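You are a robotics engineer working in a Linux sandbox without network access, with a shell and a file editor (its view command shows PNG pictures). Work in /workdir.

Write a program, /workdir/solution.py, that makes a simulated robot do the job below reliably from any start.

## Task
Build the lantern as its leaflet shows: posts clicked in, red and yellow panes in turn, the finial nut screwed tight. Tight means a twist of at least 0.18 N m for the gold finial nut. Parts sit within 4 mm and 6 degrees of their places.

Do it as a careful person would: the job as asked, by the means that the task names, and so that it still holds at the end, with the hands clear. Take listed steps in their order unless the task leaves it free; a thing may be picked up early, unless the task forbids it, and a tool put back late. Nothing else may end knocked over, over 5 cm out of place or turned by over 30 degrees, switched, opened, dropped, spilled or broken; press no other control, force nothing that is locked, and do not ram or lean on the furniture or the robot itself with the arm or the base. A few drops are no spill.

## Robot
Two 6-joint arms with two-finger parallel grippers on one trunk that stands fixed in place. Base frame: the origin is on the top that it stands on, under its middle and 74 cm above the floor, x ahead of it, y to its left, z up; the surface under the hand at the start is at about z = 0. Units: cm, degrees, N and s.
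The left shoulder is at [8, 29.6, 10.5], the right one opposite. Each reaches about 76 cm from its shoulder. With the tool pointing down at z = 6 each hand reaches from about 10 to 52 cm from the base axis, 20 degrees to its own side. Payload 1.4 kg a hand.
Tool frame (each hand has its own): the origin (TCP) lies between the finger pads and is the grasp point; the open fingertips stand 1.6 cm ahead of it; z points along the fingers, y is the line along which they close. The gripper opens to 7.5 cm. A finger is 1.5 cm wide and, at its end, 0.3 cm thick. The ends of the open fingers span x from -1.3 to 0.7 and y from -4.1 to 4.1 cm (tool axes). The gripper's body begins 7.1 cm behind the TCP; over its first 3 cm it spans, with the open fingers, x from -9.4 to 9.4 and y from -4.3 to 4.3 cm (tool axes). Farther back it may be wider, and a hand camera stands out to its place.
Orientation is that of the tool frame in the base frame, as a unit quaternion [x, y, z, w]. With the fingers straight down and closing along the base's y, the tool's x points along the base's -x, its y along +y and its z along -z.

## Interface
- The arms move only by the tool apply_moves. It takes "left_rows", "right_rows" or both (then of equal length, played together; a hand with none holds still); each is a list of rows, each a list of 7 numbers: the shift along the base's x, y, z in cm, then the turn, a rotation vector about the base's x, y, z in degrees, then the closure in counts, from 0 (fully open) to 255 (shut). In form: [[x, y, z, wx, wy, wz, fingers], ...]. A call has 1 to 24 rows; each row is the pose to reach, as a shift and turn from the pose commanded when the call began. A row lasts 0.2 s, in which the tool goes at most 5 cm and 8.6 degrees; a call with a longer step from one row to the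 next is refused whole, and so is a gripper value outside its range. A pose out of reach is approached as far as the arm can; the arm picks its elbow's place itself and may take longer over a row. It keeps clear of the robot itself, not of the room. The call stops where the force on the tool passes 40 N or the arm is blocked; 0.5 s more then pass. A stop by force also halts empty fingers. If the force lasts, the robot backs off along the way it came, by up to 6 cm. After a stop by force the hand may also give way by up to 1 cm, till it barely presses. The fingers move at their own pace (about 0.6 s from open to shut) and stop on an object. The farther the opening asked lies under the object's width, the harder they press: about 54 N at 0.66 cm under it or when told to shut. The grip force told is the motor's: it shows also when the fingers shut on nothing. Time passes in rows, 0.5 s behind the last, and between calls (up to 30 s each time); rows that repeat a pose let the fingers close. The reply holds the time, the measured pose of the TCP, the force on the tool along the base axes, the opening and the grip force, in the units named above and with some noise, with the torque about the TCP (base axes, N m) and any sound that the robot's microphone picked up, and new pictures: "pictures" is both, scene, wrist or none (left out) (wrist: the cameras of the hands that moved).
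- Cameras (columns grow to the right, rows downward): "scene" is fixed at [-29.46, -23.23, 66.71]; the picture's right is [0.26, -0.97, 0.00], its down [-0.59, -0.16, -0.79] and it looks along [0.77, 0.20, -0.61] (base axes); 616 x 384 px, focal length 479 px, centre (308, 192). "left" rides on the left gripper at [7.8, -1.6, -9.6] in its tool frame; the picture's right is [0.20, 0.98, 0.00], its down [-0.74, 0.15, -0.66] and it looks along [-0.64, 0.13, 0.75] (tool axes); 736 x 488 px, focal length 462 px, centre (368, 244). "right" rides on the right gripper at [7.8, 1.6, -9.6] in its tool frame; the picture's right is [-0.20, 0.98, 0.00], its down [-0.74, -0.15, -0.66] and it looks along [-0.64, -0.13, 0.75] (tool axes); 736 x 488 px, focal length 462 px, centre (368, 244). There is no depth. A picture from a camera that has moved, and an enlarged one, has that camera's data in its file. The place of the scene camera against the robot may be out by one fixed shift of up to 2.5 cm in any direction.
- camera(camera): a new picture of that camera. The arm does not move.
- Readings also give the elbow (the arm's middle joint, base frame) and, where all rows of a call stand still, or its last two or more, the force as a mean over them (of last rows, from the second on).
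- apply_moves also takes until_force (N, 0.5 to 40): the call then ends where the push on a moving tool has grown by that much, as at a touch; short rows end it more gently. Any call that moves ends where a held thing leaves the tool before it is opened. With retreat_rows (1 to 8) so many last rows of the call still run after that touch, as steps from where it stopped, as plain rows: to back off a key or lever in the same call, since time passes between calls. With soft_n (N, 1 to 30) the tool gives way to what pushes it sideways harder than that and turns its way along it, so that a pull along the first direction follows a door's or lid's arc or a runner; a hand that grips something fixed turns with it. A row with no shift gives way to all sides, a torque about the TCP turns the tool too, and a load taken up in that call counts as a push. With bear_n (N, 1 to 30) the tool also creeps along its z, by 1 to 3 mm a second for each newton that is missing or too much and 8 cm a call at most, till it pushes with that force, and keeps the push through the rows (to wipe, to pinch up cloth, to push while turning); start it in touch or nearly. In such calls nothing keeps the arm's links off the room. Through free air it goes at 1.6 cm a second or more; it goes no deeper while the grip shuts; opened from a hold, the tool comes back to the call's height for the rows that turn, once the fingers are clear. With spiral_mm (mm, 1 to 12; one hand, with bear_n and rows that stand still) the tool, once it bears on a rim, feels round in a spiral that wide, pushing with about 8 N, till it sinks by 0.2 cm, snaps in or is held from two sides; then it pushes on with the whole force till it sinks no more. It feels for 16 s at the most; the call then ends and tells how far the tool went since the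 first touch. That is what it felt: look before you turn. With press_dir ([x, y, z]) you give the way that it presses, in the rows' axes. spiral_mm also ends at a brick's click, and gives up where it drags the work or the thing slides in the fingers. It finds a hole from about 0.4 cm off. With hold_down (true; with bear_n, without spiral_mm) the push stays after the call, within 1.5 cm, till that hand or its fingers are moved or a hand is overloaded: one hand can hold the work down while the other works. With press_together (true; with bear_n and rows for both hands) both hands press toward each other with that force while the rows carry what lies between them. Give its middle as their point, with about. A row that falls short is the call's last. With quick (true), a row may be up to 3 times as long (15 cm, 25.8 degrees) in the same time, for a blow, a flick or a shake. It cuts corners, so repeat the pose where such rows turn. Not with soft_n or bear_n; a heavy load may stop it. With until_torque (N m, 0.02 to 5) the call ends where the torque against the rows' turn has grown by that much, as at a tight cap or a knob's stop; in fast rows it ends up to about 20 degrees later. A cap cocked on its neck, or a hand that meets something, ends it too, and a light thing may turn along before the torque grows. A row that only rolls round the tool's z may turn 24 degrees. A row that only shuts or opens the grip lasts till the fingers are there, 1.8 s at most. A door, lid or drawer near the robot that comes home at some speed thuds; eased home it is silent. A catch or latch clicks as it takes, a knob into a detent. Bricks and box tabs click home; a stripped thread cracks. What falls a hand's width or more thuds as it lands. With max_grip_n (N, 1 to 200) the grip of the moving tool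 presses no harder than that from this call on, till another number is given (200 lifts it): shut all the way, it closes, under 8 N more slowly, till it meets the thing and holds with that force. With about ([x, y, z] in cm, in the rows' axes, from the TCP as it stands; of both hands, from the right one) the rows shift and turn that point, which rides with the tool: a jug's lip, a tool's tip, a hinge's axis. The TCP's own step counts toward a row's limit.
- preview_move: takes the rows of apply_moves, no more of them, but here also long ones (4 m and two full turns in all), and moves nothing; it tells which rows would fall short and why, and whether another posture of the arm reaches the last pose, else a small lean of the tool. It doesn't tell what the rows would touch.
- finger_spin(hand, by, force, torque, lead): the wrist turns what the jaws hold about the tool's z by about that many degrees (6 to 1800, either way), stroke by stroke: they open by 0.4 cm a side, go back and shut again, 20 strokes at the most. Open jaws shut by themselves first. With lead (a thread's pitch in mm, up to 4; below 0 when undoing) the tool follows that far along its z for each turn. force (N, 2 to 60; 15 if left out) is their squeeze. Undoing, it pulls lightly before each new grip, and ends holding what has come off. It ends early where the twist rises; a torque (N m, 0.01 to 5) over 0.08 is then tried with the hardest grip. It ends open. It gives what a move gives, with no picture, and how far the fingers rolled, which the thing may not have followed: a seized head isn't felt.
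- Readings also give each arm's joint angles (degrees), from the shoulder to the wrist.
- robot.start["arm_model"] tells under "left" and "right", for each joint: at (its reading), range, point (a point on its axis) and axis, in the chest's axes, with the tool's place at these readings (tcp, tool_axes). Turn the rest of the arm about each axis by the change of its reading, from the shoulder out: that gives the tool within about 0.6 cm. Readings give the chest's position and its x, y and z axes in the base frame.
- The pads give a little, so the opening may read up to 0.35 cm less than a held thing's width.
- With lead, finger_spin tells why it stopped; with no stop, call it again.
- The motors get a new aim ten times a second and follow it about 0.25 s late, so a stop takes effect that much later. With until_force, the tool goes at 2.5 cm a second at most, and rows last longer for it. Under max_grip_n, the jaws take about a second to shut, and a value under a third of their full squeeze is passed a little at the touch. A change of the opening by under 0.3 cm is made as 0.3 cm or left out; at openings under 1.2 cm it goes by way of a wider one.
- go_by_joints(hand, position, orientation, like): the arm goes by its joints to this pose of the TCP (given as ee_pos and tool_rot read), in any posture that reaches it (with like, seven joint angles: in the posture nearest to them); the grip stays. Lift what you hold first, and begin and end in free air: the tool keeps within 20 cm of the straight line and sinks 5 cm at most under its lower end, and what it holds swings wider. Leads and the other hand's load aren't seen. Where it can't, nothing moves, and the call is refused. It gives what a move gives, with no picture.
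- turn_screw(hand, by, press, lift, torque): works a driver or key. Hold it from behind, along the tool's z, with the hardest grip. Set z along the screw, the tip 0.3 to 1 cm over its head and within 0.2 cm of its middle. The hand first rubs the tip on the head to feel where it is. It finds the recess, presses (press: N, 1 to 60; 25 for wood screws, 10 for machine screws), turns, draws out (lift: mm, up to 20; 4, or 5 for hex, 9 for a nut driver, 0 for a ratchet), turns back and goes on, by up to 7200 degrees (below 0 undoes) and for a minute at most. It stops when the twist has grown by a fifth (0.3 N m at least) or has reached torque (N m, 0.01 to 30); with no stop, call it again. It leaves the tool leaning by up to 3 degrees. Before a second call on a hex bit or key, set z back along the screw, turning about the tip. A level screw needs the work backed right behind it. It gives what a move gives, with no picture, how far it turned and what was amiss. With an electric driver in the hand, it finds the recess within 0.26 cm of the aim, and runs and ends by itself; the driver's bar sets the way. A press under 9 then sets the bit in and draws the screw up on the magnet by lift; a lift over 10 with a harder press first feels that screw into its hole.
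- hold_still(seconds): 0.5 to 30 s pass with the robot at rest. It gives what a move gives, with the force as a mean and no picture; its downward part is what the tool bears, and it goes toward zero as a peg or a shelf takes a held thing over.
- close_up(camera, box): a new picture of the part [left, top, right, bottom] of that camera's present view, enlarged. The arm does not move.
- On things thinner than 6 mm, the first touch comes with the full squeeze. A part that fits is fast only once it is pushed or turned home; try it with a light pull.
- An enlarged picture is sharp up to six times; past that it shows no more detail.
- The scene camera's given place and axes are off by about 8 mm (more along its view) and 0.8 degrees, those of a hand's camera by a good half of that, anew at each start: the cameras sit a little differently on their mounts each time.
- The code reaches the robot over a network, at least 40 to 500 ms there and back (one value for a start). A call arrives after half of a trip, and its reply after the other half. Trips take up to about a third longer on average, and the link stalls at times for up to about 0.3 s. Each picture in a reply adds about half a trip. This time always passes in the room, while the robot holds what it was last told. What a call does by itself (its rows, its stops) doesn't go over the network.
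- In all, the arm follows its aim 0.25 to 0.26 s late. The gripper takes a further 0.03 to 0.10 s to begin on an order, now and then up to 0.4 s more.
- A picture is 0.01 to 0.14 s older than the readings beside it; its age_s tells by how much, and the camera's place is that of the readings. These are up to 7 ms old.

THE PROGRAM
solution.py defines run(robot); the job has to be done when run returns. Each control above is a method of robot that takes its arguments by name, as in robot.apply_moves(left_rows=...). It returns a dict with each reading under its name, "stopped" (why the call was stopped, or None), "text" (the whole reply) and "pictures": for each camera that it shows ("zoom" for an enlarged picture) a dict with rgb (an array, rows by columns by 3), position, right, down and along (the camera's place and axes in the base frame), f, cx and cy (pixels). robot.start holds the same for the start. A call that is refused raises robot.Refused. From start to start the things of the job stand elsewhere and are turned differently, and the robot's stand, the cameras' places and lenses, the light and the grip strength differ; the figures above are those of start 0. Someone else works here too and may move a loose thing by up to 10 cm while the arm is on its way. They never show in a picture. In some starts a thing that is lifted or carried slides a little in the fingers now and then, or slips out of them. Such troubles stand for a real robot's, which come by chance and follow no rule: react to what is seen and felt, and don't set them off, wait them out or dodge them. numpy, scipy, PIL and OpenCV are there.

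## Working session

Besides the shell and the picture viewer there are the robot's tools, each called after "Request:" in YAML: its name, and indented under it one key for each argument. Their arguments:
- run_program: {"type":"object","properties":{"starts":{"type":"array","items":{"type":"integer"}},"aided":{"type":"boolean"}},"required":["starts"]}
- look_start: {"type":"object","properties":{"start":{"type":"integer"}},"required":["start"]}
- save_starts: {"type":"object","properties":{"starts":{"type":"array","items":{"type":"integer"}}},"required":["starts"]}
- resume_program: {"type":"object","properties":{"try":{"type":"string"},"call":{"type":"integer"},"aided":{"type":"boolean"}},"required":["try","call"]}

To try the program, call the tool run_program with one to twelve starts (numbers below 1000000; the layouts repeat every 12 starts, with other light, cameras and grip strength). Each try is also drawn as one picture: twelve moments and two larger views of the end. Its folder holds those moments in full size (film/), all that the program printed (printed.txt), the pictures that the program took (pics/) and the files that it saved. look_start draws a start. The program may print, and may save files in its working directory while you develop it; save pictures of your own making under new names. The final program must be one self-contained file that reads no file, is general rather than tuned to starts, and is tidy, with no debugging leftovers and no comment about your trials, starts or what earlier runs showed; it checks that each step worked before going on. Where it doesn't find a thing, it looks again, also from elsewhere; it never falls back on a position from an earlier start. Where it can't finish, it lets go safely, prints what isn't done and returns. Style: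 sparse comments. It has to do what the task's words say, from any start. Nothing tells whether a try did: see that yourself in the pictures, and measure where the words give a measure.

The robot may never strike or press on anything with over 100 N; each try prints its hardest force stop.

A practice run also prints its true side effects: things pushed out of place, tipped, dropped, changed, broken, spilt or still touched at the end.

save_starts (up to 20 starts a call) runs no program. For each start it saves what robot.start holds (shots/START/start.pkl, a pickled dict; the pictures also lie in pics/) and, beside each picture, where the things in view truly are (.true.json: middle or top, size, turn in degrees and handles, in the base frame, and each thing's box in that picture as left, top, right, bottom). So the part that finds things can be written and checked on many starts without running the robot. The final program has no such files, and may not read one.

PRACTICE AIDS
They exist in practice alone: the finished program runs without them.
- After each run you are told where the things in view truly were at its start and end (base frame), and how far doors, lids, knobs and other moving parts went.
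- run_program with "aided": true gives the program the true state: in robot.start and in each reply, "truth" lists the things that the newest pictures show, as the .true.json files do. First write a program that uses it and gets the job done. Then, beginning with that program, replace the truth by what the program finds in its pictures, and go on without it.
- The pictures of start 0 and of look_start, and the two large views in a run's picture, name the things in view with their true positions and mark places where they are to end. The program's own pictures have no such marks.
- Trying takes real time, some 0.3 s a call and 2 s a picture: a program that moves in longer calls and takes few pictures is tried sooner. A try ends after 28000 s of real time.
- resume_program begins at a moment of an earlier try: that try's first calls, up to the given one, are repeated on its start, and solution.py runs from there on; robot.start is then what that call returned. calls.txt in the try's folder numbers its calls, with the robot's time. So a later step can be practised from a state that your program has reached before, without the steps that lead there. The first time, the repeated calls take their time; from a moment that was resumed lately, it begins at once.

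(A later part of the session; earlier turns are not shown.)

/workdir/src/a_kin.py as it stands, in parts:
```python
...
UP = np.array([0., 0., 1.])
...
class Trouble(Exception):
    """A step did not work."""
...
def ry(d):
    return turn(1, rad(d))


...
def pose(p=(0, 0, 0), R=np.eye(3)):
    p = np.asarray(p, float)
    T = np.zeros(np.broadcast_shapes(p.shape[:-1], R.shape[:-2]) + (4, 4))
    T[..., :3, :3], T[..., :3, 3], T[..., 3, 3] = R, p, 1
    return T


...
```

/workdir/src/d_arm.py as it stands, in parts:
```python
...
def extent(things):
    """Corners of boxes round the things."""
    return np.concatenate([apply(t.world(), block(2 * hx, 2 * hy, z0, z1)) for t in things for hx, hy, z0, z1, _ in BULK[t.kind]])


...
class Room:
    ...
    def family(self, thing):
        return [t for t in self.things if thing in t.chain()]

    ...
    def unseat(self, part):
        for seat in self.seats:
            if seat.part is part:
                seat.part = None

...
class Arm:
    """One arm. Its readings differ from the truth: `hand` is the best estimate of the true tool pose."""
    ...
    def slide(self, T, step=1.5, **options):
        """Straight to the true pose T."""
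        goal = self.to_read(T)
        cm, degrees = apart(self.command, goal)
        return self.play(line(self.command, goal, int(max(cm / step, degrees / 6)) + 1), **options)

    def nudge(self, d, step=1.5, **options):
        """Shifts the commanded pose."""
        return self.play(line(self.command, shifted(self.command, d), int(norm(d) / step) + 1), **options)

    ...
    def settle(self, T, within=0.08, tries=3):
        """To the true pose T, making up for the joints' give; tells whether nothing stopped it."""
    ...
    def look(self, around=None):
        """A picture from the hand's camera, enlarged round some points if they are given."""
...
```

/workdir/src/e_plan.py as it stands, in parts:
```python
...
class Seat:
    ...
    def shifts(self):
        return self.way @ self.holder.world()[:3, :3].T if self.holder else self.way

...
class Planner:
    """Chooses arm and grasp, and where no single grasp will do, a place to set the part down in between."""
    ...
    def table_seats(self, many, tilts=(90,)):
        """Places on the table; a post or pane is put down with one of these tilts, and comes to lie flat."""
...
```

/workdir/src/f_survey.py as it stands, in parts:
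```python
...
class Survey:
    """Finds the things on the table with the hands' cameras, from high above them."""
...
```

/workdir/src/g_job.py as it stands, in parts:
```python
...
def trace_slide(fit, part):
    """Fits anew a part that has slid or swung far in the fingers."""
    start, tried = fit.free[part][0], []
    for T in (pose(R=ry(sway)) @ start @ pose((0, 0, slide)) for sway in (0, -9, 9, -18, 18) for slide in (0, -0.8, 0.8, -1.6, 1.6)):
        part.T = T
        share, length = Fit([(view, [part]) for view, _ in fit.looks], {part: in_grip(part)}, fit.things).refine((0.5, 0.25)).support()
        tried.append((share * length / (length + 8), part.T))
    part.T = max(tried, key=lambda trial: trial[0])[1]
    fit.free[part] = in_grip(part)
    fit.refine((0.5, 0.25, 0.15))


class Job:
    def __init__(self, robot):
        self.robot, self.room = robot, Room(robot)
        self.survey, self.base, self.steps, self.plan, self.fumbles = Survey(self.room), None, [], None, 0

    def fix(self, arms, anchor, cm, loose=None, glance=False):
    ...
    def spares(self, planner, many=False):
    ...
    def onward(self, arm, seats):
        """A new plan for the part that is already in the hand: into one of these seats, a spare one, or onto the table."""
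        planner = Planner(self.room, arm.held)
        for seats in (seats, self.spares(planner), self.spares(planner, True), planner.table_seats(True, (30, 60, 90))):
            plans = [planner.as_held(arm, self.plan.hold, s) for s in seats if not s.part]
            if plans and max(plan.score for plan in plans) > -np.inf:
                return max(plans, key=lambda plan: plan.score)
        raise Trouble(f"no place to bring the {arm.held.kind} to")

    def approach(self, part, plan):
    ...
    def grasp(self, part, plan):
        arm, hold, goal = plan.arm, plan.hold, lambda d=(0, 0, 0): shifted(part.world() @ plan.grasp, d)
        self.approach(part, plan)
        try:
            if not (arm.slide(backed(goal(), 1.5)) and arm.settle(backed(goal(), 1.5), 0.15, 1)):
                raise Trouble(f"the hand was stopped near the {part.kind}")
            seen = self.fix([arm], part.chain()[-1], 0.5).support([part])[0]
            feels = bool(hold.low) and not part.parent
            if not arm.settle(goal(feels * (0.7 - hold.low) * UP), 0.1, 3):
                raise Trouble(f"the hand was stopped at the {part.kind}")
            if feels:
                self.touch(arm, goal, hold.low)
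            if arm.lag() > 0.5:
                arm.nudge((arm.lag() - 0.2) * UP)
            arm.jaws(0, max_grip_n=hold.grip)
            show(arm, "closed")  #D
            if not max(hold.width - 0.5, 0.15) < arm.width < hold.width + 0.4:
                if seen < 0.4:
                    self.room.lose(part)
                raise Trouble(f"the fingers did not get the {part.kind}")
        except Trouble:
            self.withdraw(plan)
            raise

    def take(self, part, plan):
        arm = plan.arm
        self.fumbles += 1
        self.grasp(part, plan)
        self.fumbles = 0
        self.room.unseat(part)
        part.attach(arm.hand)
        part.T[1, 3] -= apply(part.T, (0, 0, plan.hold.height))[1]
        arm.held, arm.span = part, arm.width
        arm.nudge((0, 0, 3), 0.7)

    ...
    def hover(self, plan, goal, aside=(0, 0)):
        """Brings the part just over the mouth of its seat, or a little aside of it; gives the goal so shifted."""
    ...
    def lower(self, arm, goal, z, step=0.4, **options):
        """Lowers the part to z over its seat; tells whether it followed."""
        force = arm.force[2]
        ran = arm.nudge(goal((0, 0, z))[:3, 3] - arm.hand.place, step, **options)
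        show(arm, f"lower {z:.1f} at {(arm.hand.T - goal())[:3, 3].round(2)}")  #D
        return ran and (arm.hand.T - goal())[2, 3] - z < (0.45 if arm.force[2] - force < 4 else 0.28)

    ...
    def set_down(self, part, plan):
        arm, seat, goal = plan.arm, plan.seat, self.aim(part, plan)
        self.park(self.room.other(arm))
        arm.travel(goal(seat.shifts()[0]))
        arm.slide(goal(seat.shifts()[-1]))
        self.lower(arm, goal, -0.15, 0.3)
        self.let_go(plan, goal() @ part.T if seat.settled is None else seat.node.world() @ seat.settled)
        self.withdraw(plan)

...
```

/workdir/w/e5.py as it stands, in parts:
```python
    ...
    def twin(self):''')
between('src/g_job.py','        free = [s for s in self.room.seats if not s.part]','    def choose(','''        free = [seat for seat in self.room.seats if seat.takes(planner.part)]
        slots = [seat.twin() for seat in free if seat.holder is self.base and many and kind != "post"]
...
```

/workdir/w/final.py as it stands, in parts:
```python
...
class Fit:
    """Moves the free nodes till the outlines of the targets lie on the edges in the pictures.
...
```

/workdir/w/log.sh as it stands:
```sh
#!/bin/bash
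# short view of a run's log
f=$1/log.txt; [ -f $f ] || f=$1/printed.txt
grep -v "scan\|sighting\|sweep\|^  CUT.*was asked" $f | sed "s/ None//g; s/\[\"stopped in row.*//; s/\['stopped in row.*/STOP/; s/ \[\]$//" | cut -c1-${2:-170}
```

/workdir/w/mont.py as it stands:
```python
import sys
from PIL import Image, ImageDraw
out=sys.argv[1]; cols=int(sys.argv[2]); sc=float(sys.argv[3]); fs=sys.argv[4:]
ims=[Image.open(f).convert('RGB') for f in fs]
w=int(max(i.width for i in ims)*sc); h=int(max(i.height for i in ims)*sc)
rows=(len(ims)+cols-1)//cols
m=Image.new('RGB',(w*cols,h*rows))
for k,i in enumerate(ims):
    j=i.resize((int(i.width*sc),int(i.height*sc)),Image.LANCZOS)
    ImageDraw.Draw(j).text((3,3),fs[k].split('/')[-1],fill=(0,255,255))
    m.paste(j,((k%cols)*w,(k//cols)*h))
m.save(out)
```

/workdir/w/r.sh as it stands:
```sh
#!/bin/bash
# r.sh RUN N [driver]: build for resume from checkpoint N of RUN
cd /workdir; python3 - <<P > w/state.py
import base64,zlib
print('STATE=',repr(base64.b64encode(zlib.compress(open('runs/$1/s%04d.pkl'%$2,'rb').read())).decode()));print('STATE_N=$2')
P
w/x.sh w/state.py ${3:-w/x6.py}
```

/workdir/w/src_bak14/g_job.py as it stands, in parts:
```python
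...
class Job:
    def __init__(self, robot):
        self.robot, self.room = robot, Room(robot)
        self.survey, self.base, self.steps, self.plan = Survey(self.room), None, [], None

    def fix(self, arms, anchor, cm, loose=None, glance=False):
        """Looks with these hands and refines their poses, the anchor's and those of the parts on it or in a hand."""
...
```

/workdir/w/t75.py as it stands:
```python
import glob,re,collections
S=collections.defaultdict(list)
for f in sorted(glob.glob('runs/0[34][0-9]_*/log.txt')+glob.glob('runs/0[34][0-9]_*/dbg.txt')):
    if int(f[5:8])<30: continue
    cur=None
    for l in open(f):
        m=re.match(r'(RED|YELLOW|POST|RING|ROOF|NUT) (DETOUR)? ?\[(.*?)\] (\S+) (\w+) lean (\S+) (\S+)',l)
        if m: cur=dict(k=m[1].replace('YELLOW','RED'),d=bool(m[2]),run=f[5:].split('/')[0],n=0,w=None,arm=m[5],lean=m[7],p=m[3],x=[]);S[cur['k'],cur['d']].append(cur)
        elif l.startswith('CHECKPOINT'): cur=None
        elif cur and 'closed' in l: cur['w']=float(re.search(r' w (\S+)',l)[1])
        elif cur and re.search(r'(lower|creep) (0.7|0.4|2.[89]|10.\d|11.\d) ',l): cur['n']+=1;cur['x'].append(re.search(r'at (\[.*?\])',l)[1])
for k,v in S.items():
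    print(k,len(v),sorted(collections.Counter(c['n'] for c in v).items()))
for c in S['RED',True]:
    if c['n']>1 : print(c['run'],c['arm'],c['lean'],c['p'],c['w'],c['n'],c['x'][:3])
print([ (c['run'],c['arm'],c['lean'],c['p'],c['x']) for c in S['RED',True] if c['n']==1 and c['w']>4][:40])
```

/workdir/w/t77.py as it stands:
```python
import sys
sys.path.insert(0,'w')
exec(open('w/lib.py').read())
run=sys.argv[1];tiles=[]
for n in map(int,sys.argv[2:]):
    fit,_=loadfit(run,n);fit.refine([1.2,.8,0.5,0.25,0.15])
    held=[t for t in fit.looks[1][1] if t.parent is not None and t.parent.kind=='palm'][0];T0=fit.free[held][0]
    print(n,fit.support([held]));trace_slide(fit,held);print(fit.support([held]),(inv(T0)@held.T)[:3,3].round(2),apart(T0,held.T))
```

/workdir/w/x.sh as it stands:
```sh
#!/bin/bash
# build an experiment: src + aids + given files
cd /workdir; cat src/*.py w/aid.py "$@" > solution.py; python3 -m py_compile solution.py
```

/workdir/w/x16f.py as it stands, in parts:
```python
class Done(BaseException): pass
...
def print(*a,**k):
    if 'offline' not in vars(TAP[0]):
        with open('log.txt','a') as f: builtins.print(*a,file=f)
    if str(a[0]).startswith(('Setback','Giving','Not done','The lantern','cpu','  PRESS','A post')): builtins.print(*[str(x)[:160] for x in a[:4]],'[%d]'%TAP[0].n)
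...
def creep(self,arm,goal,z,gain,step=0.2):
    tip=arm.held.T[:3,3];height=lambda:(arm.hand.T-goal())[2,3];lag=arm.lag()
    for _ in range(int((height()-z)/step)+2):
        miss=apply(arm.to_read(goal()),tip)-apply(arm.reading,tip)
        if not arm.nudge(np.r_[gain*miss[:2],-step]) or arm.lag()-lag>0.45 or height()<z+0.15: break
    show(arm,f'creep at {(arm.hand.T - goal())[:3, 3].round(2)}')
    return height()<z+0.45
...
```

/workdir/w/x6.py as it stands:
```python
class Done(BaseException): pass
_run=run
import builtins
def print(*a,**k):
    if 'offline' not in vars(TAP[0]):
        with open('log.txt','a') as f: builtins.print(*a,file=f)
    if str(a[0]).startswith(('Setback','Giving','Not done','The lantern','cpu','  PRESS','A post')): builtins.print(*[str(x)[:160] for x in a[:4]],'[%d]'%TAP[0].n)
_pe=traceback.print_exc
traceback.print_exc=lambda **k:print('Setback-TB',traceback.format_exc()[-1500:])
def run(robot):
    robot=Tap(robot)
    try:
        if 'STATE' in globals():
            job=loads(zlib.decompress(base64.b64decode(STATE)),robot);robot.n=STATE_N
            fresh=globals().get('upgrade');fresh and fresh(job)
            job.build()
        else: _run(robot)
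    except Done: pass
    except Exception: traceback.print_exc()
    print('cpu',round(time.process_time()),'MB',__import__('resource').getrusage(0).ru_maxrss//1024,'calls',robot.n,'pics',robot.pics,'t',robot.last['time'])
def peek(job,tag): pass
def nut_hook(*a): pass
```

View /workdir/runs/052_start352/film.png

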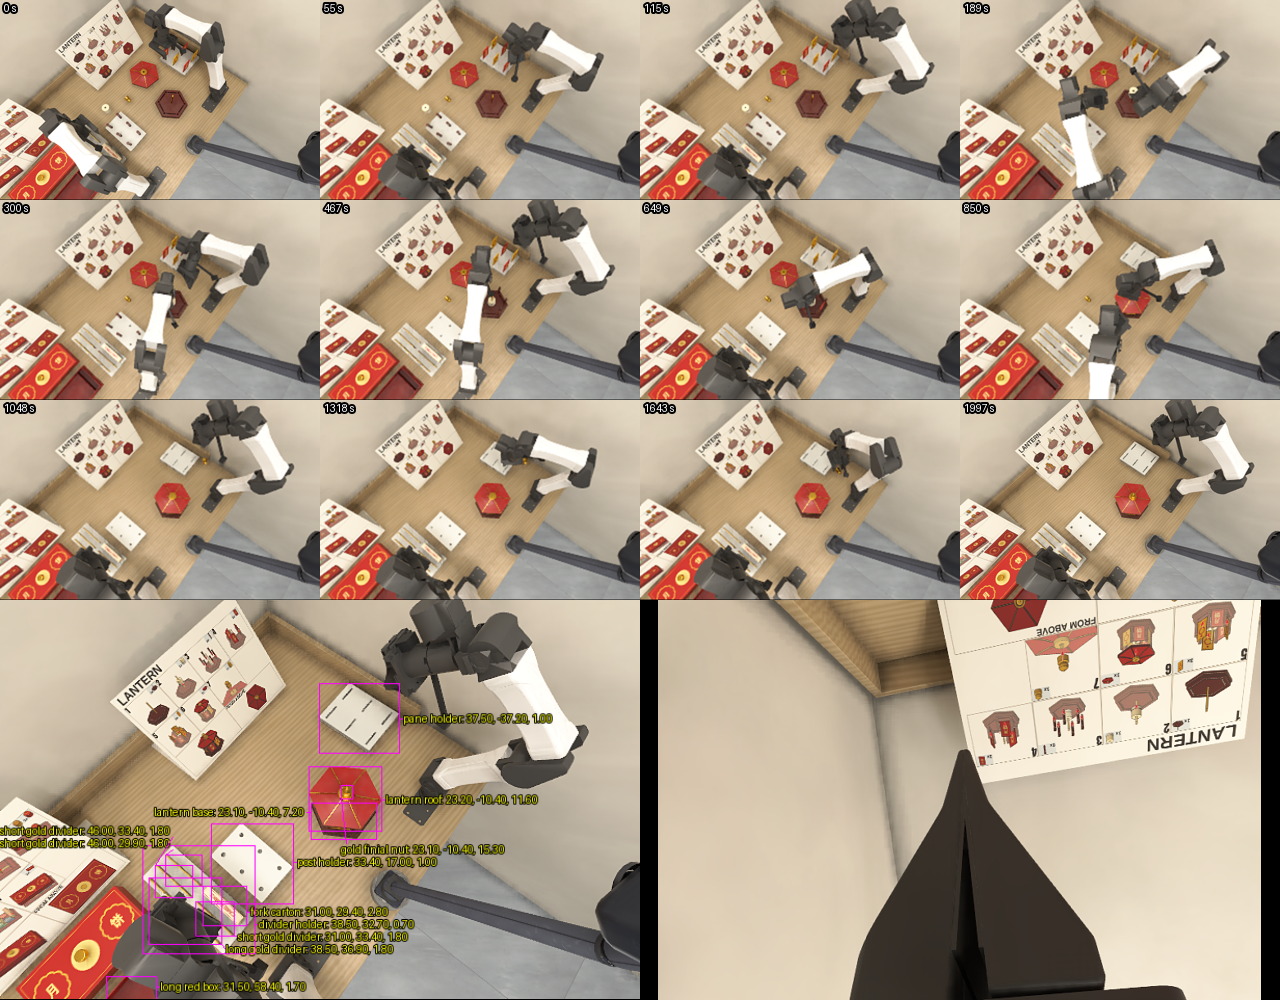

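```bash
cd /workdir && python3 - <<'E'
import sys
sys.path.insert(0,'w'); from ed import *
f='src/g_job.py'
sub(f,'''    for T in (pose(R=ry(sway)) @ start @ pose((0, 0, slide)) for sway in (0, -9, 9, -18, 18) for slide in (0, -0.8, 0.8, -1.6, 1.6)):
        part.T = T
''','''    for sway, slide in product((0, -9, 9, -18, 18), (0, -0.7, 0.7, -1.4, 1.4, -2)):
        part.T = pose(R=ry(sway)) @ start @ pose((0, 0, slide))
''')
sub(f,'''        self.survey, self.base, self.steps, self.plan, self.fumbles = Survey(self.room), None, [], None, 0
''','''        self.survey, self.base, self.steps, self.plan = Survey(self.room), None, [], None
        self.fumbles = self.retries = 0
''')
sub(f,'''        """A new plan for the part that is already in the hand: into one of these seats, a spare one, or onto the table."""
        planner = Planner(self.room, arm.held)
        for seats in (seats, self.spares(planner), self.spares(planner, True), planner.table_seats(True, (30, 60, 90))):
''','''        """A new plan for the part that is already in the hand: into one of these seats, a spare one, or onto the table.

        The more often this grasp has failed, the sooner the part is put down.
        """
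        planner, self.retries = Planner(self.room, arm.held), self.retries + 1
        choices = seats, self.spares(planner), self.spares(planner, True), planner.table_seats(True, (30, 60, 90))
        for seats in choices[3 if self.retries > 3 else self.retries // 3:]:
''')
sub(f,'''            if not arm.settle(goal(feels * (0.7 - hold.low) * UP), 0.1, 3):
                raise Trouble(f"the hand was stopped at the {part.kind}")
''','''            T = goal(feels * (0.7 - hold.low) * UP)
            if not ((part.parent or arm.nudge(T[:3, 3] - arm.hand.place, 0.3, until_force=20)) and arm.settle(T, 0.1, 3)):
                self.fumbles = 3
                raise Trouble(f"the hand was stopped at the {part.kind}")
''')
sub(f,'''        self.fumbles = 0
        self.room.unseat(part)''','''        self.fumbles = self.retries = 0
        self.room.unseat(part)''')
sub(f,'''        arm.slide(goal(seat.shifts()[-1]))
        self.lower(arm, goal, -0.15, 0.3)
''','''        if arm.slide(goal(seat.shifts()[-1]), 0.5, until_force=20):
            self.lower(arm, goal, -0.15, 0.3)
''')
E
sed -n 1,22p src/a_kin.py; grep -n "def shove" -B2 -A3 src/g_job.py
```

```text
from collections import Counter, namedtuple

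import numpy as np
import cv2
from scipy.ndimage import map_coordinates
from scipy.optimize import least_squares
from scipy.sparse.csgraph import dijkstra
from scipy.spatial import ConvexHull
from scipy.spatial.distance import cdist
from scipy.spatial.transform import Rotation

HANDS = ("left", "right")
UP = np.array([0., 0., 1.])
DOWN = np.diag([-1., 1., -1.])
rad, deg, norm = np.radians, np.degrees, np.linalg.norm


class Trouble(Exception):
    """A step did not work."""


# ---------------------------------------------------------------- geometry
153-        return move
154-
155:    def shove(self, part):
156-        """Pushes a part toward open table with the shut fingertips; tells whether there was a way to."""
157-        push = Planner(self.room, part).shove()
158-        if not push:
```

```bash
cd /workdir && python3 - <<'E'
import sys
sys.path.insert(0,'w'); from ed import *
sub('src/g_job.py','0.3, until_force=20)) and arm.settle','0.3, until_force=25)) and arm.settle')
sub('src/a_kin.py','from collections import Counter, namedtuple\n','from collections import Counter, namedtuple\nfrom itertools import product\n')
E
python3 w/t77.py runs/052_start352 612 639; python3 w/t75.py | head -6;  w/r.sh 052_start352 683
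```

```text
612 (0.08019258937392945, 74.06647703024447)
(0.8345779743214217, 66.3730124536862) [-0.18 -0.09 -2.39] (2.399307422442888, 6.023543162333174)
639 (0.20561377154004598, 80.58359177359446)
(0.9269628102013108, 66.3939370156728) [ 0.16  0.04 -2.  ] (2.011084205200069, 6.337641072609025)
('POST', False) 492 [(0, 41), (1, 430), (2, 8), (3, 11), (4, 2)]
('RING', False) 108 [(0, 26), (1, 75), (3, 7)]
('RED', False) 426 [(0, 20), (1, 355), (2, 17), (3, 16), (4, 8), (5, 4), (6, 1), (8, 2), (9, 3)]
('RED', True) 135 [(0, 30), (1, 71), (2, 18), (3, 8), (4, 2), (5, 2), (8, 1), (9, 3)]
('ROOF', False) 67 [(0, 1), (1, 64), (2, 2)]
('NUT', True) 110 [(0, 110)]
```

Request:
resume_program:
  try: "052_start352"
  call: 683

```text
start 352: the program ran to its end; ended at 2261 s after 443 calls; force stops 1, the hardest at 51 N; side effects: none; picture: runs/053_start352/film.png
truly, at the start (base frame, cm): lantern base middle [23.4, -10.6, 7.2], turned 94.0 degrees; red lantern pane middle [29.9, -33.0, 5.1], turned -89.0 degrees; yellow lantern pane middle [30.0, -41.6, 5.1], turned -89.0 degrees; red lantern pane middle [37.5, -41.5, 5.1], turned -89.0 degrees; yellow lantern pane middle [37.4, -32.9, 5.1], turned -89.0 degrees; red lantern pane middle [44.9, -32.8, 5.1], turned -89.0 degrees; yellow lantern pane middle [45.0, -41.4, 5.1], turned -89.0 degrees; ring light middle [49.8, 14.5, 2.2], turned -154.0 degrees; lantern roof middle [47.8, -15.4, 1.9], turned -100.0 degrees; lantern post middle [26.4, 20.6, 5.3], turned -91.0 degrees; lantern post middle [26.3, 13.6, 5.3], turned -91.0 degrees; lantern post middle [33.4, 20.4, 5.3], turned -91.0 degrees; lantern post middle [33.3, 13.4, 5.3], turned -91.0 degrees; lantern post middle [40.4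, 20.3, 5.3], turned -91.0 degrees; lantern post middle [40.3, 13.3, 5.3], turned -91.0 degrees; gold finial nut middle [44.3, 2.8, 1.3], turned 176.0 degrees
truly, at the end (base frame, cm): lantern base middle [23.0, -10.7, 7.2], turned 93.0 degrees; yellow lantern pane middle [19.7, -5.5, 5.7], turned 33.0 degrees; lantern roof middle [23.2, -10.7, 11.6], turned -87.0 degrees; lantern post middle [16.6, -7.4, 5.9], turned -150.0 degrees; lantern post middle [22.7, -3.5, 5.9], turned -98.0 degrees; gold finial nut middle [23.0, -10.7, 15.3], turned 134.0 degrees; fork carton middle [31.0, 29.4, 2.8], turned -90.0 degrees; short gold divider middle [31.0, 33.4, 1.8], turned 0.0 degrees; pane holder middle [37.5, -37.2, 1.0], turned -89.0 degrees; long gold divider middle [38.5, 36.9, 1.8], turned 0.0 degrees; divider holder middle [38.5, 32.7, 0.7], turned -90.0 degrees; post holder middle [33.4, 17.0, 1.0], turned -91.0 degrees; short gold divider middle [46.0, 29.9, 1.8], turned 0.0 degrees; short gold divider middle [46.0, 33.4, 1.8], turned 0.0 degrees; long red box middle [31.5, 58.4, 1.7], turned -90.0 degrees
Setback: the hand was stopped at the nut [694]
Setback: the hand was stopped at the nut [753]
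Setback: the hand was stopped at the nut [841]
Setback: the hand was stopped at the nut [902]
cpu 243 MB 239 [1126]
```

```bash
cd /workdir && w/log.sh runs/053_start352 330 | grep -v review | sed 's/"right joints allow[^"]*", //' | head -70
```

```text
CHECKPOINT 683 t=1109
NUT DETOUR [ 50. -16.   0.] -6.0 right lean 45.0 29.0
  [688] fix nut: 0.75:120 all 0.75:120 palm(4.1,0.1) nut(0.6,1.7)
  [691] fix nut: 0.75:125 all 0.75:125 palm(1.0,0.0) nut(0.7,2.0)
Setback: the hand was stopped at the nut
CHECKPOINT 718 t=1216
SHOVE nut right [ 22.97 -48.37   2.31] [ 2.13 10.01  0.  ]
  seat nut [ 23.31 -10.93  13.98] 0.1283647960528656
FOUND nut [ 24.3 -47.1   1.4] tilt 99 head 133
CHECKPOINT 742 t=1276
NUT DETOUR [ 44. -12.   0.] -5.7 right lean 45.0 29.0
  [747] fix nut: 0.78:119 all 0.78:119 palm(4.5,0.1) nut(0.8,1.9)
  [750] fix nut: 0.79:125 all 0.79:125 palm(0.4,0.0) nut(0.0,1.9)
  CUT right 751 q [-32. -36. 160.  14. -19.  25.] tcp [ 22.97 -45.44   2.21] cam [ 18.62 -34.52   3.3 ] elbow [-5.5, -22.81, 31.9] F [-2.7  3.8  0.5] ['stopped in row 5 (right hand): the force on the tool passed its limit at 51 N (the readings are from after the
Setback: the hand was stopped at the nut
NOTFOUND post rack [33.6 16.8 -0. ] tilt 0 head -66
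FOUND post rack [33.7 16.7 -0. ] tilt 0 head -70
CHECKPOINT 800 t=1450
SHOVE nut right [ 24.61 -48.23   2.27] [-2.67  9.4   0.  ]
  seat nut [ 23.42 -10.81  13.96] 0.06846715764017028
  heap nut [ 23.43 -46.14  -0.76] [0.88 0.87 0.38]
FOUND nut [ 23.8 -47.    1.3] tilt 96 head 130
CHECKPOINT 832 t=1534
NUT DETOUR [ 44. -12.   0.] -4.2 right lean 42.0 29.0
  [836] fix nut: 0.73:120 all 0.73:120 palm(3.2,0.1) nut(2.4,2.1)
  [838] fix nut: 0.81:129 all 0.81:129 palm(0.6,0.0) nut(0.4,1.2)
Setback: the hand was stopped at the nut
CHECKPOINT 865 t=1634
SHOVE nut right [ 23.36 -48.51   2.33] [0.3  7.55 0.  ]
  seat nut [ 23.38 -10.87  13.94]
FOUND nut [ 23.9 -47.1   1.4] tilt 99 head 131
CHECKPOINT 891 t=1696
NUT DETOUR [40.  2.  0.] -4.3 right lean 45.0 29.0
  [896] fix nut: 0.70:115 all 0.70:115 palm(2.8,0.1) nut(2.3,0.8)
  [899] fix nut: 0.67:125 all 0.67:125 palm(1.6,0.0) nut(1.5,2.6)
Setback: the hand was stopped at the nut
CHECKPOINT 923 t=1790
SHOVE nut right [ 22.23 -48.35   2.31] [2.98 9.24 0.  ]
  seat nut [ 23.54 -10.8   13.92]
FOUND nut [ 23.9 -47.    1.4] tilt 99 head 131
CHECKPOINT 950 t=1863
NUT DETOUR [24.  6.  0.] -3.2 right lean 45.0 29.0
  [955] fix nut: 0.75:118 all 0.75:118 palm(3.7,0.1) nut(1.0,0.6)
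  [957] fix nut: 0.68:127 all 0.68:127 palm(0.5,0.1) nut(0.5,0.1)
  [962] closed right lag [-4.9 -0.1 -1.3] F [-3.6  2.3  0.6] tq [-0.05 -0.06 -0.12] w 2.55
  [967] lower -0.1 at [ 0.44 -0.1   0.23] right lag [ 8.1 -3.   8.3] F [-0.9 -3.6  4.7] tq [-0.06  0.01  0.04] w 2.55
CHECKPOINT 969 t=1932
NUT  [ 23.5 -10.8  13.9] 10.3 right lean 15.0 15.0
  [972] fix nut: 0.93:88 all 0.93:88 palm(4.7,0.5) nut(4.1,1.8)
  [975] fix nut: 0.94:96 all 0.94:96 palm(0.4,0.0) nut(0.4,1.9)
  [979] touch [-0.   -0.08 -0.04] right lag [-2.3  0.3 -0.2] F [ 3.1  4.7 -0.1] tq [-0.04  0.08  0.05] w 4.55
  [980] touch [ 0.03 -0.13 -0.09] right lag [-2.  -1.   0.7] F [1.8 5.  5. ] tq [-0.19 -0.01  0.04] w 4.55
  [981] touch [-0.01 -0.1  -0.12] right lag [-2.1 -2.   1.9] F [-1.2 -2.2  4. ] tq [-0.07 -0.08  0.  ] w 4.55
  [982] touch [ 0.07 -0.16 -0.15] right lag [-1.4 -3.6  3.2] F [-0.4  3.1  7.4] tq [-0.26 -0.05  0.  ] w 4.55
  [983] closed right lag [-0.9 -3.5  2.8] F [-0.4  1.5  8.1] tq [-0.2  -0.05  0.04] w 2.67
  watch 522 12.7 [[32. 19. 21.]] [-25.   7.  83.  81. -56.  71.]
  [988] fix base: 0.00:0/0.82:54 all 0.86:216 | 1.00:2/0.98:18 all 0.70:85 palm(2.8,0.4) palm(4.2,0.4) nut(2.0,1.1) base(0.3,0.1)
  [993] fix base: 0.00:0/0.74:49 all 0.87:213 | 1.00:2/0.93:17 all 0.68:84 palm(0.4,0.1) palm(0.5,0.1) nut(0.2,0.4) base(0.1,0.0)
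  miss [0.1  0.44]
  [996] touch [-0.    0.02  1.2 ] right lag [-1.8  1.3  2.6] F [-2.9 -2.1 -4. ] tq [ 0.07 -0.05  0.  ] w 2.67
  [997] touch [-0.04 -0.1   1.08] right lag [-2.3  0.4  2.8] F [0.5 2.3 0.3] tq [ 0.01  0.   -0.01] w 2.67
  [998] touch [ 0.02 -0.03  0.89] right lag [-2.1  0.1  2.5] F [1.7 2.7 1.7] tq [ 0.01  0.   -0.03] w 2.67
  [999] touch [-0.01  0.    0.72] right lag [-2.2  0.1  2.3] F [1.8 2.3 1.4] tq [-0.07 -0.01  0.  ] w 2.67
  [1000] touch [0.06 0.03 0.64] right lag [-1.6  0.4  3. ] F [0.9 1.4 1.6] tq [-0.01  0.05  0.01] w 2.67
  [1001] touch [-0.08  0.06  0.39] right lag [-2.4  1.1  2. ] F [2.5 1.9 1.9] tq [-0.04  0.08  0.02] w 2.67
  [1002] touch [-0.03 -0.04  0.27] right lag [-2.8  0.7  2.3] F [2.  2.9 3. ] tq [-0.06  0.03  0.  ] w 2.65
  [1003] touch [-0.04 -0.03  0.24] right lag [-3.2  0.4  3.6] F [2.1 2.  5.6] tq [-0.06  0.07 -0.04] w 2.65
  [1004] touch [-0.03 -0.04  0.19] right lag [-3.5  0.   4.6] F [ 1.1  1.2 10.5] tq [-0.18  0.1   0.03] w 2.65
  [1005] touch [-0.04 -0.02  0.18] right lag [-3.9 -0.1  6. ] F [-0.6 -0.5  8.8] tq [-0.19  0.1   0.07] w 2.65
  [1006] first turn -60 65 free 0.17 right lag [-0.5 -0.5  2.5] F [-0.1 -0.8 -1.2] tq [-0.56  0.28  0.04] w 2.67
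```

```bash
cd /workdir && for d in runs/052_*; do echo -n "$d: "; grep -h "creep 0.7\|CHECKPOINT" $d/log.txt | awk '/CHECK/{if(n)printf "%d ",n;n=0;next}{n++}END{print ""}'; done; grep -h "creep 0.7" runs/052_start351/log.txt runs/052_start354/log.txt | cut -c1-130
```

```text
runs/052_start350: 1 1 1 1 1 1 1 
runs/052_start351: 8 1 1 1 1 1 1 8 
runs/052_start352: 1 1 1 1 1 2 
runs/052_start353: 1 1 1 1 1 1 
runs/052_start354: 1 3 1 1 1 3 
runs/052_start355: 1 1 1 1 2 1 1 1 
runs/052_start356: 1 1 1 1 3 1 1 
runs/052_start357: 1 1 1 3 1 1 1 
  [319] creep 0.7 at [-0.03 -0.02  1.26] right lag [-1.6 -6.2  7.1] F [ 1.3 -2.2 19.6] tq [0.35 0.18 0.08] w 0.3 []
  [330] creep 0.7 at [-0.17 -0.04  1.51] right lag [-1.3 -3.7  7.1] F [-0.7  0.4 21.1] tq [-0.18  0.04  0.05] w 0.3 []
  [342] creep 0.7 at [-0.   -0.08  1.53] right lag [-0.4 -2.6  7.5] F [-0.2  0.1 20.2] tq [-0.18 -0.02  0.01] w 0.3 []
  [354] creep 0.7 at [-0.04  0.05  1.56] right lag [-0.5 -1.6  5.9] F [ 1.3  1.  14.4] tq [-0.09  0.02  0.02] w 0.3 []
  [368] creep 0.7 at [-0.1  -0.06  1.56] right lag [ -0.  -12.1   5.7] F [ 1.3 -2.6 12.2] tq [-0.25 -0.05  0.06] w 0.3 []
  [381] creep 0.7 at [-0.06 -0.09  1.53] right lag [-1.4 -4.3  7.5] F [-1.   0.9 20.7] tq [-0.18  0.02 -0.04] w 0.3 []
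  [393] creep 0.7 at [-0.02 -0.05  1.45] right lag [-1.4 -3.2  7.1] F [ 0.   1.5 21. ] tq [-0.19  0.02  0.04] w 0.3 []
  [405] creep 0.7 at [-0.01  0.07  0.84] right lag [-0.7 -0.2  2.5] F [0.5 2.5 0.1] tq [-0.07 -0.01 -0.02] w 0.3 []
  [438] creep 0.7 at [0.04 0.02 0.84] right lag [-1.5 -0.5  2. ] F [ 0.2 -1.   2.1] tq [0.01 0.05 0.03] w 0.3 []
  [476] creep 0.7 at [ 0.03 -0.06  0.75] right lag [-1.1 -0.6  0.5] F [1.4 0.1 2. ] tq [-0.03  0.05  0.01] w 5.05 []
  [539] creep 0.7 at [-0.07 -0.01  0.79] right lag [ 0.1 -1.1  2.3] F [0.9 1.9 1.9] tq [-0.08  0.03 -0.01] w 0.3 []
  [572] creep 0.7 at [ 0.05 -0.01  0.73] right lag [-0.8 -1.7  1.6] F [ 0.4 -0.2  1.8] tq [-0.04  0.08  0.01] w 0.3 []
  [606] creep 0.7 at [-0.04 -0.03  0.79] right lag [-0.9 -1.   1.3] F [-0.1  1.5  1.4] tq [0.01 0.03 0.03] w 0.3 []
  [640] creep 0.7 at [-0.    0.06  0.73] right lag [-2.3  1.4  1.4] F [ 1.2 -0.5  0.6] tq [0.02 0.06 0.04] w 5.1 []
  [678] creep 0.7 at [-0.09  0.01  1.32] right lag [-2.4 -2.   7.4] F [ 2.4  0.2 13.3] tq [0.13 0.13 0.07] w 0.3 []
  [691] creep 0.7 at [-0.01 -0.14  1.41] right lag [-3.6 -1.7  6.5] F [ 0.6  2.2 16.3] tq [-0.22 -0.04 -0.01] w 0.3 []
  [702] creep 0.7 at [-0.04  0.01  1.46] right lag [-1.5 -0.2  7. ] F [ 3.5  1.2 14.1] tq [-0.15 -0.02  0.01] w 0.3 []
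  [713] creep 0.7 at [-0.12  0.08  1.47] right lag [-2.8 -1.2  6.4] F [ 1.7 -0.5 14.4] tq [0.07 0.02 0.  ] w 0.3 []
  [727] creep 0.7 at [-0.08 -0.03  1.23] right lag [-1.  -1.9  7. ] F [ 2.8 -0.2 15. ] tq [0.2  0.14 0.02] w 0.3 []
  [740] creep 0.7 at [-0.   -0.1   1.45] right lag [-2.6 -0.9  5.2] F [ 1.5  1.1 12.1] tq [-0.16 -0.02  0.01] w 0.3 []
  [755] creep 0.7 at [-0.1   0.01  1.49] right lag [-1.7 -3.7  5.1] F [ 0.4 -0.1 10. ] tq [-0.2  -0.05  0.04] w 0.3 []
  [769] creep 0.7 at [ 0.04 -0.09  0.7 ] right lag [-2.4  0.8  1.2] F [0.7 2.3 1.9] tq [-0.03  0.07 -0.04] w 0.3 []
  [376] creep 0.7 at [0.01 0.01 0.76] right lag [-1.6 -2.1  0.5] F [-0.1 -0.8  0.9] tq [-0.08  0.03  0.02] w 0.34 []
  [417] creep 0.7 at [-0.12 -0.1   1.18] right lag [-7.1 -3.3  6.4] F [-6.9 -2.9 26. ] tq [ 0.03 -0.36 -0.03] w 0.32 []
  [432] creep 0.7 at [ 0.01 -0.08  1.45] right lag [-2.2 -0.2  5.2] F [-1.1  0.9 21.4] tq [-0.18  0.22 -0.04] w 0.34 []
  [447] creep 0.7 at [ 0.09 -0.03  0.85] right lag [-0.6  0.3 -1.1] F [0.9 0.1 1.8] tq [-0.02  0.04 -0.03] w 0.32 []
  [489] creep 0.7 at [-0.06 -0.04  0.6 ] right lag [-1.1 -0.7  2.2] F [0.8 2.7 1.1] tq [-0.09 -0.03  0.01] w 0.34 []
  [524] creep 0.7 at [-0.03 -0.01  0.84] right lag [-0.8 -1.8  1.7] F [1.2 0.6 1.8] tq [0.   0.04 0.02] w 0.34 []
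  [558] creep 0.7 at [ 0.02 -0.01  0.66] right lag [-1.4 -1.6 -1.5] F [-0.4  0.3  2.4] tq [-0.05  0.05  0.02] w 0.34 []
  [604] creep 0.7 at [0.02 0.13 1.46] right lag [1.1 1.1 5.1] F [ 0.5  0.  11.6] tq [-0.39  0.09  0.05] w 0.32 []
  [614] creep 0.7 at [-0.03  0.03  1.42] right lag [-0.3 -0.4  4.9] F [ 0.7 -1.5 12.6] tq [-0.42  0.1  -0.02] w 0.32 []
  [627] creep 0.7 at [0.03 0.09 0.62] right lag [0.2 0.1 1.6] F [-0.5 -0.9  1.3] tq [-0.02  0.01  0.04] w 0.32 []
```

```bash
cd /workdir && R=runs/052_start351; w/log.sh $R 200 | sed -n '/^RED/,/\[405\]/p' | head -24; w/log.sh $R 200 | grep -i "mount\|calib\|lens" | head; grep -n "def calibrate" -A28 src/f_survey.py
```

```text
RED  [ 22.4 -10.4   1.1] 9.0 right lean 10.0 10.0
  [289] fix pane rack: 1.00:51 all 0.98:218 palm(2.9,0.2) pane rack(0.3,0.0)
  [292] fix pane rack: 1.00:57 all 0.99:262 palm(1.5,0.1) pane rack(0.7,0.3)
  [294] closed right lag [-0.8  0.7  0.5] F [-3.5  0.  -0.6] tq [ 0.03  0.03 -0.01] w 0.3
  watch 517 13.7 [[40. 21. 24.]] [-25.  -9. 103.  61. -40. 111.]
  [299] fix base: 0.92:229/0.96:79 all 0.94:591 | 1.00:147/0.97:35 all 0.97:411 palm(2.2,0.7) palm(4.9,0.3) red(0.7,0.2) base(0.1,0.4)
  [304] fix base: 0.88:259/0.89:35 all 0.90:618 | 0.99:129/0.94:32 all 0.94:372 palm(1.1,0.1) palm(1.0,0.1) red(3.6,2.1) base(0.3,0.2)
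  miss [0.06 2.15]
  [307] fix base: 0.87:254/0.89:36 all 0.89:609 | 0.99:129/0.89:28 all 0.94:366 palm(0.7,0.2) palm(0.2,0.1) red(1.6,1.0) base(0.3,0.0)
  miss [0.09 1.68]
  [319] creep 0.7 at [-0.03 -0.02  1.26] right lag [-1.6 -6.2  7.1] F [ 1.3 -2.2 19.6] tq [0.35 0.18 0.08] w 0.3
  [322] fix base: 0.88:250/0.86:36 all 0.89:608 | 0.98:127/0.81:33 all 0.93:372 palm(0.4,0.0) palm(0.3,0.0) red(0.1,0.2) base(0.1,0.0)
  miss [0.07 0.7 ]
  [330] creep 0.7 at [-0.17 -0.04  1.51] right lag [-1.3 -3.7  7.1] F [-0.7  0.4 21.1] tq [-0.18  0.04  0.05] w 0.3
  [335] fix base: 0.84:248/0.91:55 all 0.90:619 | 1.00:129/0.81:15 all 0.93:355 palm(0.7,0.1) palm(0.4,0.0) red(3.3,2.1) base(0.2,0.1)
  miss [0.12 1.83]
  [342] creep 0.7 at [-0.   -0.08  1.53] right lag [-0.4 -2.6  7.5] F [-0.2  0.1 20.2] tq [-0.18 -0.02  0.01] w 0.3
  [346] fix base: 0.84:255/0.90:39 all 0.88:616 | 0.98:128/0.95:32 all 0.94:371 palm(0.3,0.2) palm(0.3,0.0) red(2.2,1.5) base(0.1,0.1)
  miss [0.04 1.3 ]
  [354] creep 0.7 at [-0.04  0.05  1.56] right lag [-0.5 -1.6  5.9] F [ 1.3  1.  14.4] tq [-0.09  0.02  0.02] w 0.3
  [357] fix base: 0.86:253/0.88:40 all 0.89:614 | 0.98:128/0.89:32 all 0.94:370 palm(0.6,0.2) palm(0.4,0.1) red(1.3,0.7) base(0.1,0.1)
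  miss [0.08 1.25]
  [368] creep 0.7 at [-0.1  -0.06  1.56] right lag [ -0.  -12.1   5.7] F [ 1.3 -2.6 12.2] tq [-0.25 -0.05  0.06] w 0.3
  [373] fix base: 0.87:249/0.87:37 all 0.89:606 | 0.99:127/0.82:33 all 0.94:370 palm(0.2,0.2) palm(0.2,0.1) red(0.4,0.2) base(0.1,0.1)
mount left [  0.84 206.47]
mount right [  0.58 213.26]
calib 0.73 [0.66 0.15]
230:    def calibrate(self, base):
231-        """Finds the joints' zero errors from sightings of the base; tells whether these agreed."""
232-        arms = self.room.arms
233-        seen = [s for arm in arms for s in self.sightings(arm, base)]
234-        if len(seen) < 8:
235-            return False
236-
237-        def misses(x):
238-            T, out = pose((x[0], x[1], 0), rz(x[2])), [x[3:] / np.tile(np.repeat([rad(1.5), 0.1, rad(0.4)], (6, 3, 3)), 2)]
239-            for arm, q, relative in seen:
240-                y = x[3:].reshape(2, 12)[arms.index(arm)]
241-                model = forward(arm.root, q + y[:6])[0] @ pose(y[6:9], expm(y[9:]))
242-                out.append(twist_of(inv(model) @ T @ relative) / np.repeat([0.1, rad(0.2)], 3))
243-            return np.concatenate(out)
244-
245-        found = least_squares(misses, np.r_[base.place[:2], heading(base.T[:3, 0]), np.zeros(24)], x_scale="jac")
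246-        print("calib", np.round(np.sqrt(np.mean(found.fun[24:] ** 2)), 2), (found.x[:2] - base.place[:2]).round(2))  #D
247-        if np.sqrt(np.mean(found.fun[24:] ** 2)) > 2:
248-            return False
249-        base.T = pose((*found.x[:2], 0), rz(found.x[2]))
250-        for arm, y in zip(arms, found.x[3:].reshape(2, 12)):
251-            arm.zero, arm.tool = y[:6], pose(y[6:9], expm(y[9:]))
252-            arm.put(arm.q)
253-        for shot in self.shots:
254-            shot.camera.T = shot.arm.true(shot.q)[0] @ shot.arm.camera.T
255-        return True
256-
257-    def begin(self):
258-        """Gets to know the arms and the kit, and gives the base."""
```

```bash
cd /workdir && R=runs/052_start351; python3 w/mont.py /tmp/m.png 2 1 $R/f0307_0*.jpg $R/f0307_1*.jpg $R/f0357_0*.jpg $R/f0357_1*.jpg; grep -h "^mount" runs/05[2]*/log.txt runs/04[4-7]*/log.txt | awk '{gsub(/[\[\]]/,"");printf "%s ",$3}'; grep -n "mount" -B12 -A8 src/f_survey.py | sed -n 1,50p
```

```text
0.84 0.84 0.84 0.58 0.91 0.67 0.81 0.69 0.84 0.87 0.88 0.58 0.96 0.83 0.91 0.88 0.8 0.81 0.94 0.85 0.9 0.88 0.86 0.74 0.78 0.98 0.77 0.95 0.81 0.72 0.84 0.81 0.77 0.95 0.86 0.62 0.91 0.73 0.8 0.68 0.85 0.83 0.89 0.61 0.91 0.85 0.88 0.85 0.82 0.72 0.76 0.99 0.78 0.98 0.87 0.7 0.82 0.81 0.86 0.64 0.82 0.74 0.81 0.65 0.86 0.86 0.9 0.65 0.92 0.83 0.89 0.89 0.87 0.72 0.76 0.98 0.8 0.95 0.87 0.72 194-            family, old = room.family(thing), thing.T
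195-            support = self.match(thing, [t for t in family if t is not thing])
196-            print("  review", thing.kind, round(support, 2), np.round(apart(old, thing.T), 1), np.round(list(self.shown.values()), 1))  #D
197-            if support < 0.65 and self.shown.get(thing, 0) < 0.8:
198-                thing.T = old
199-                room.things = [t for t in room.things if t not in family]
200-                room.lost += family
201-            else:
202-                for part in [part for part, share in self.shown.items() if share < 0.35 and part not in (thing, *fast)]:
203-                    room.lose(part)
204-        self.find()
205-
206:    def fit_mounts(self):
207-        """Finds how each camera sits on its hand, from the outline of the open fingers."""
208-        for arm in self.room.arms:
209-            view = View(arm.robot.start["pictures"][arm.name], arm.camera)
210:            fit = Fit([(view, arm.fingers)], {arm.camera: (arm.mount, spread(0.45, 0.45))}, [arm.hand, *arm.fingers])
211-            fit.rough(1.4).refine((0.6, 0.4, 0.2, 0.1))
212:            print("mount", arm.name, np.round(fit.support(), 2))  #D
213-
214-    def sightings(self, arm, base):
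215-        """Postures of the arm, each with the hand's pose against the base as its camera saw it."""
216-        been, seen = [arm.q], []
217-        T, q = arm.viewpoints(base.place + (0, 0, 3), (22, 36), n=6000)
218-        T, q = (x[arm.lowest(q) > 15.5] for x in (T, q))
219-        while len(seen) < 4 and len(been) - len(seen) < 3:
220-            shot = self.shoot(arm, T, norm(q[:, None] - np.array(been), axis=2).min(1))
--
248-            return False
249-        base.T = pose((*found.x[:2], 0), rz(found.x[2]))
250-        for arm, y in zip(arms, found.x[3:].reshape(2, 12)):
251-            arm.zero, arm.tool = y[:6], pose(y[6:9], expm(y[9:]))
252-            arm.put(arm.q)
253-        for shot in self.shots:
254-            shot.camera.T = shot.arm.true(shot.q)[0] @ shot.arm.camera.T
255-        return True
256-
257-    def begin(self):
258-        """Gets to know the arms and the kit, and gives the base."""
259-        room, base = self.room, Node("base", np.eye(4))
260:        self.fit_mounts()
261-        for arm in room.arms:
262-            arm.rise()
263-        for _ in range(4):
264-            room.things, room.lost = [], [base]
265-            self.sweep()
266-            self.find()
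267-            if self.calibrate(base):
268-                break
```

View /tmp/m.png

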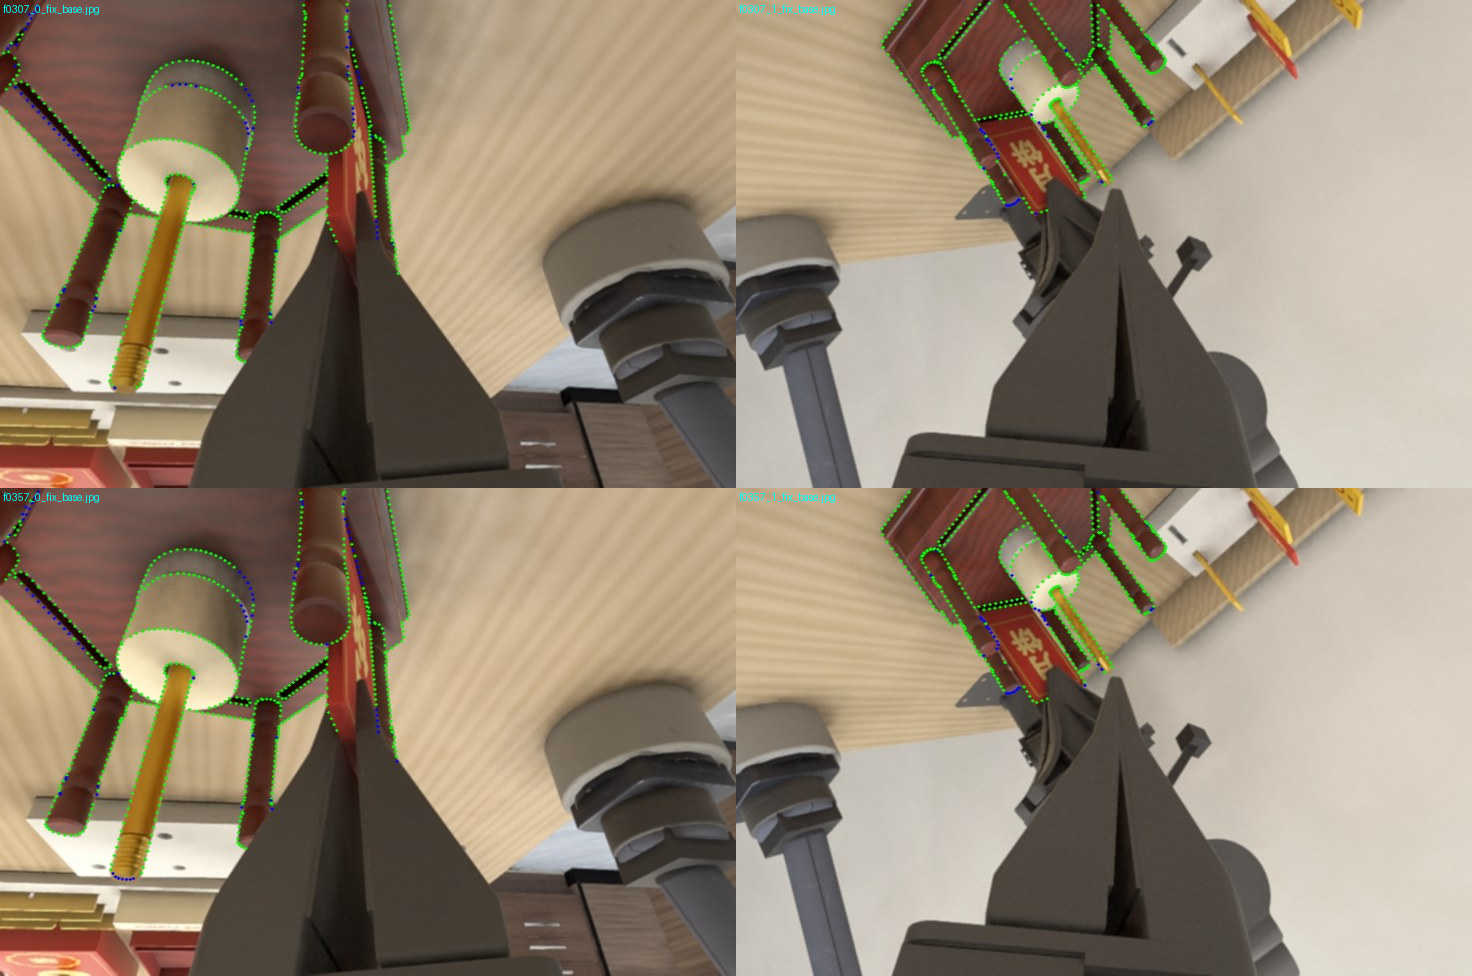

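```bash
cd /workdir && w/log.sh runs/052_start351 100 | grep -B1 "^RED\|^YELLOW" | grep -v "^--" | paste - - | cut -c1-110; cat > w/x18.py <<'E'
ZOOM=0
_look=Arm.look
_fix=Job.fix
_Fit=Fit.__init__
EXTRA=[]
def fix(self,arms,anchor,cm,loose=None,glance=False):
    EXTRA.clear()
    if ZOOM and cm==0.5 and len(arms)==2 and arms[0].held:
        h=arms[0].held;EXTRA.append((arms[1].look(np.concatenate([extent([h])+d for d in(-1,1)])),self.room.family(anchor)+[h]))
    return _fix(self,arms,anchor,cm,loose,glance)
def finit(s,looks,*a,**k):
    _Fit(s,list(looks)+EXTRA,*a,**k);EXTRA.clear()
Job.fix=fix;Fit.__init__=finit
def enter(self,plan,goal):
    global ZOOM
    arm,seat=plan.arm,plan.seat;R={}
    for i in range(20):
        ZOOM=i//5%2
        aimed=self.hover(plan,goal,(0,0))
        R.setdefault(ZOOM,[]).append(int(self.creep(arm,aimed,0.7)))
        arm.slide(goal(seat.shifts()[-1]),0.5)
    print('Setback R',R)
    raise Done()
Job.enter=enter
E
cat w/x6.py w/x18.py > w/x16f.py; w/r.sh 052_start351 285 w/x16f.py
```

```text
CHECKPOINT 284 t=405	RED  [ 22.4 -10.4   1.1] 9.0 right lean 10.0 10.0
CHECKPOINT 410 t=521	RED  [ 33.2 -11.2   1.1] 8.8 right lean 20.0 20.0
CHECKPOINT 443 t=567	RED DETOUR [ 35.3 -26.3   0.5] 7.1 right lean 20.0 20.0
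CHECKPOINT 505 t=675	RED  [28.5 -1.6  1.1] 7.4 right lean 11.0 10.0
CHECKPOINT 544 t=716	YELLOW  [ 27.6 -14.    1.1] 9.6 right lean 20.0 20.0
CHECKPOINT 577 t=757	YELLOW  [22.9 -4.2  1.1] 5.3 right lean 0.0 0.0
CHECKPOINT 611 t=801	YELLOW DETOUR [ 34.9 -34.8   0.5] 3.6 right lean 30.0 30.0
CHECKPOINT 645 t=840	YELLOW  [33.7 -5.   1.1] 8.3 right lean 20.0 20.0Traceback (most recent call last):
  File "<stdin>", line 2, in <module>
FileNotFoundError: [Errno 2] No such file or directory: 'runs/052_start351/s0285.pkl'
```

```bash
cd /workdir && w/r.sh 052_start351 284 w/x16f.py
```

```text
(no output)
```

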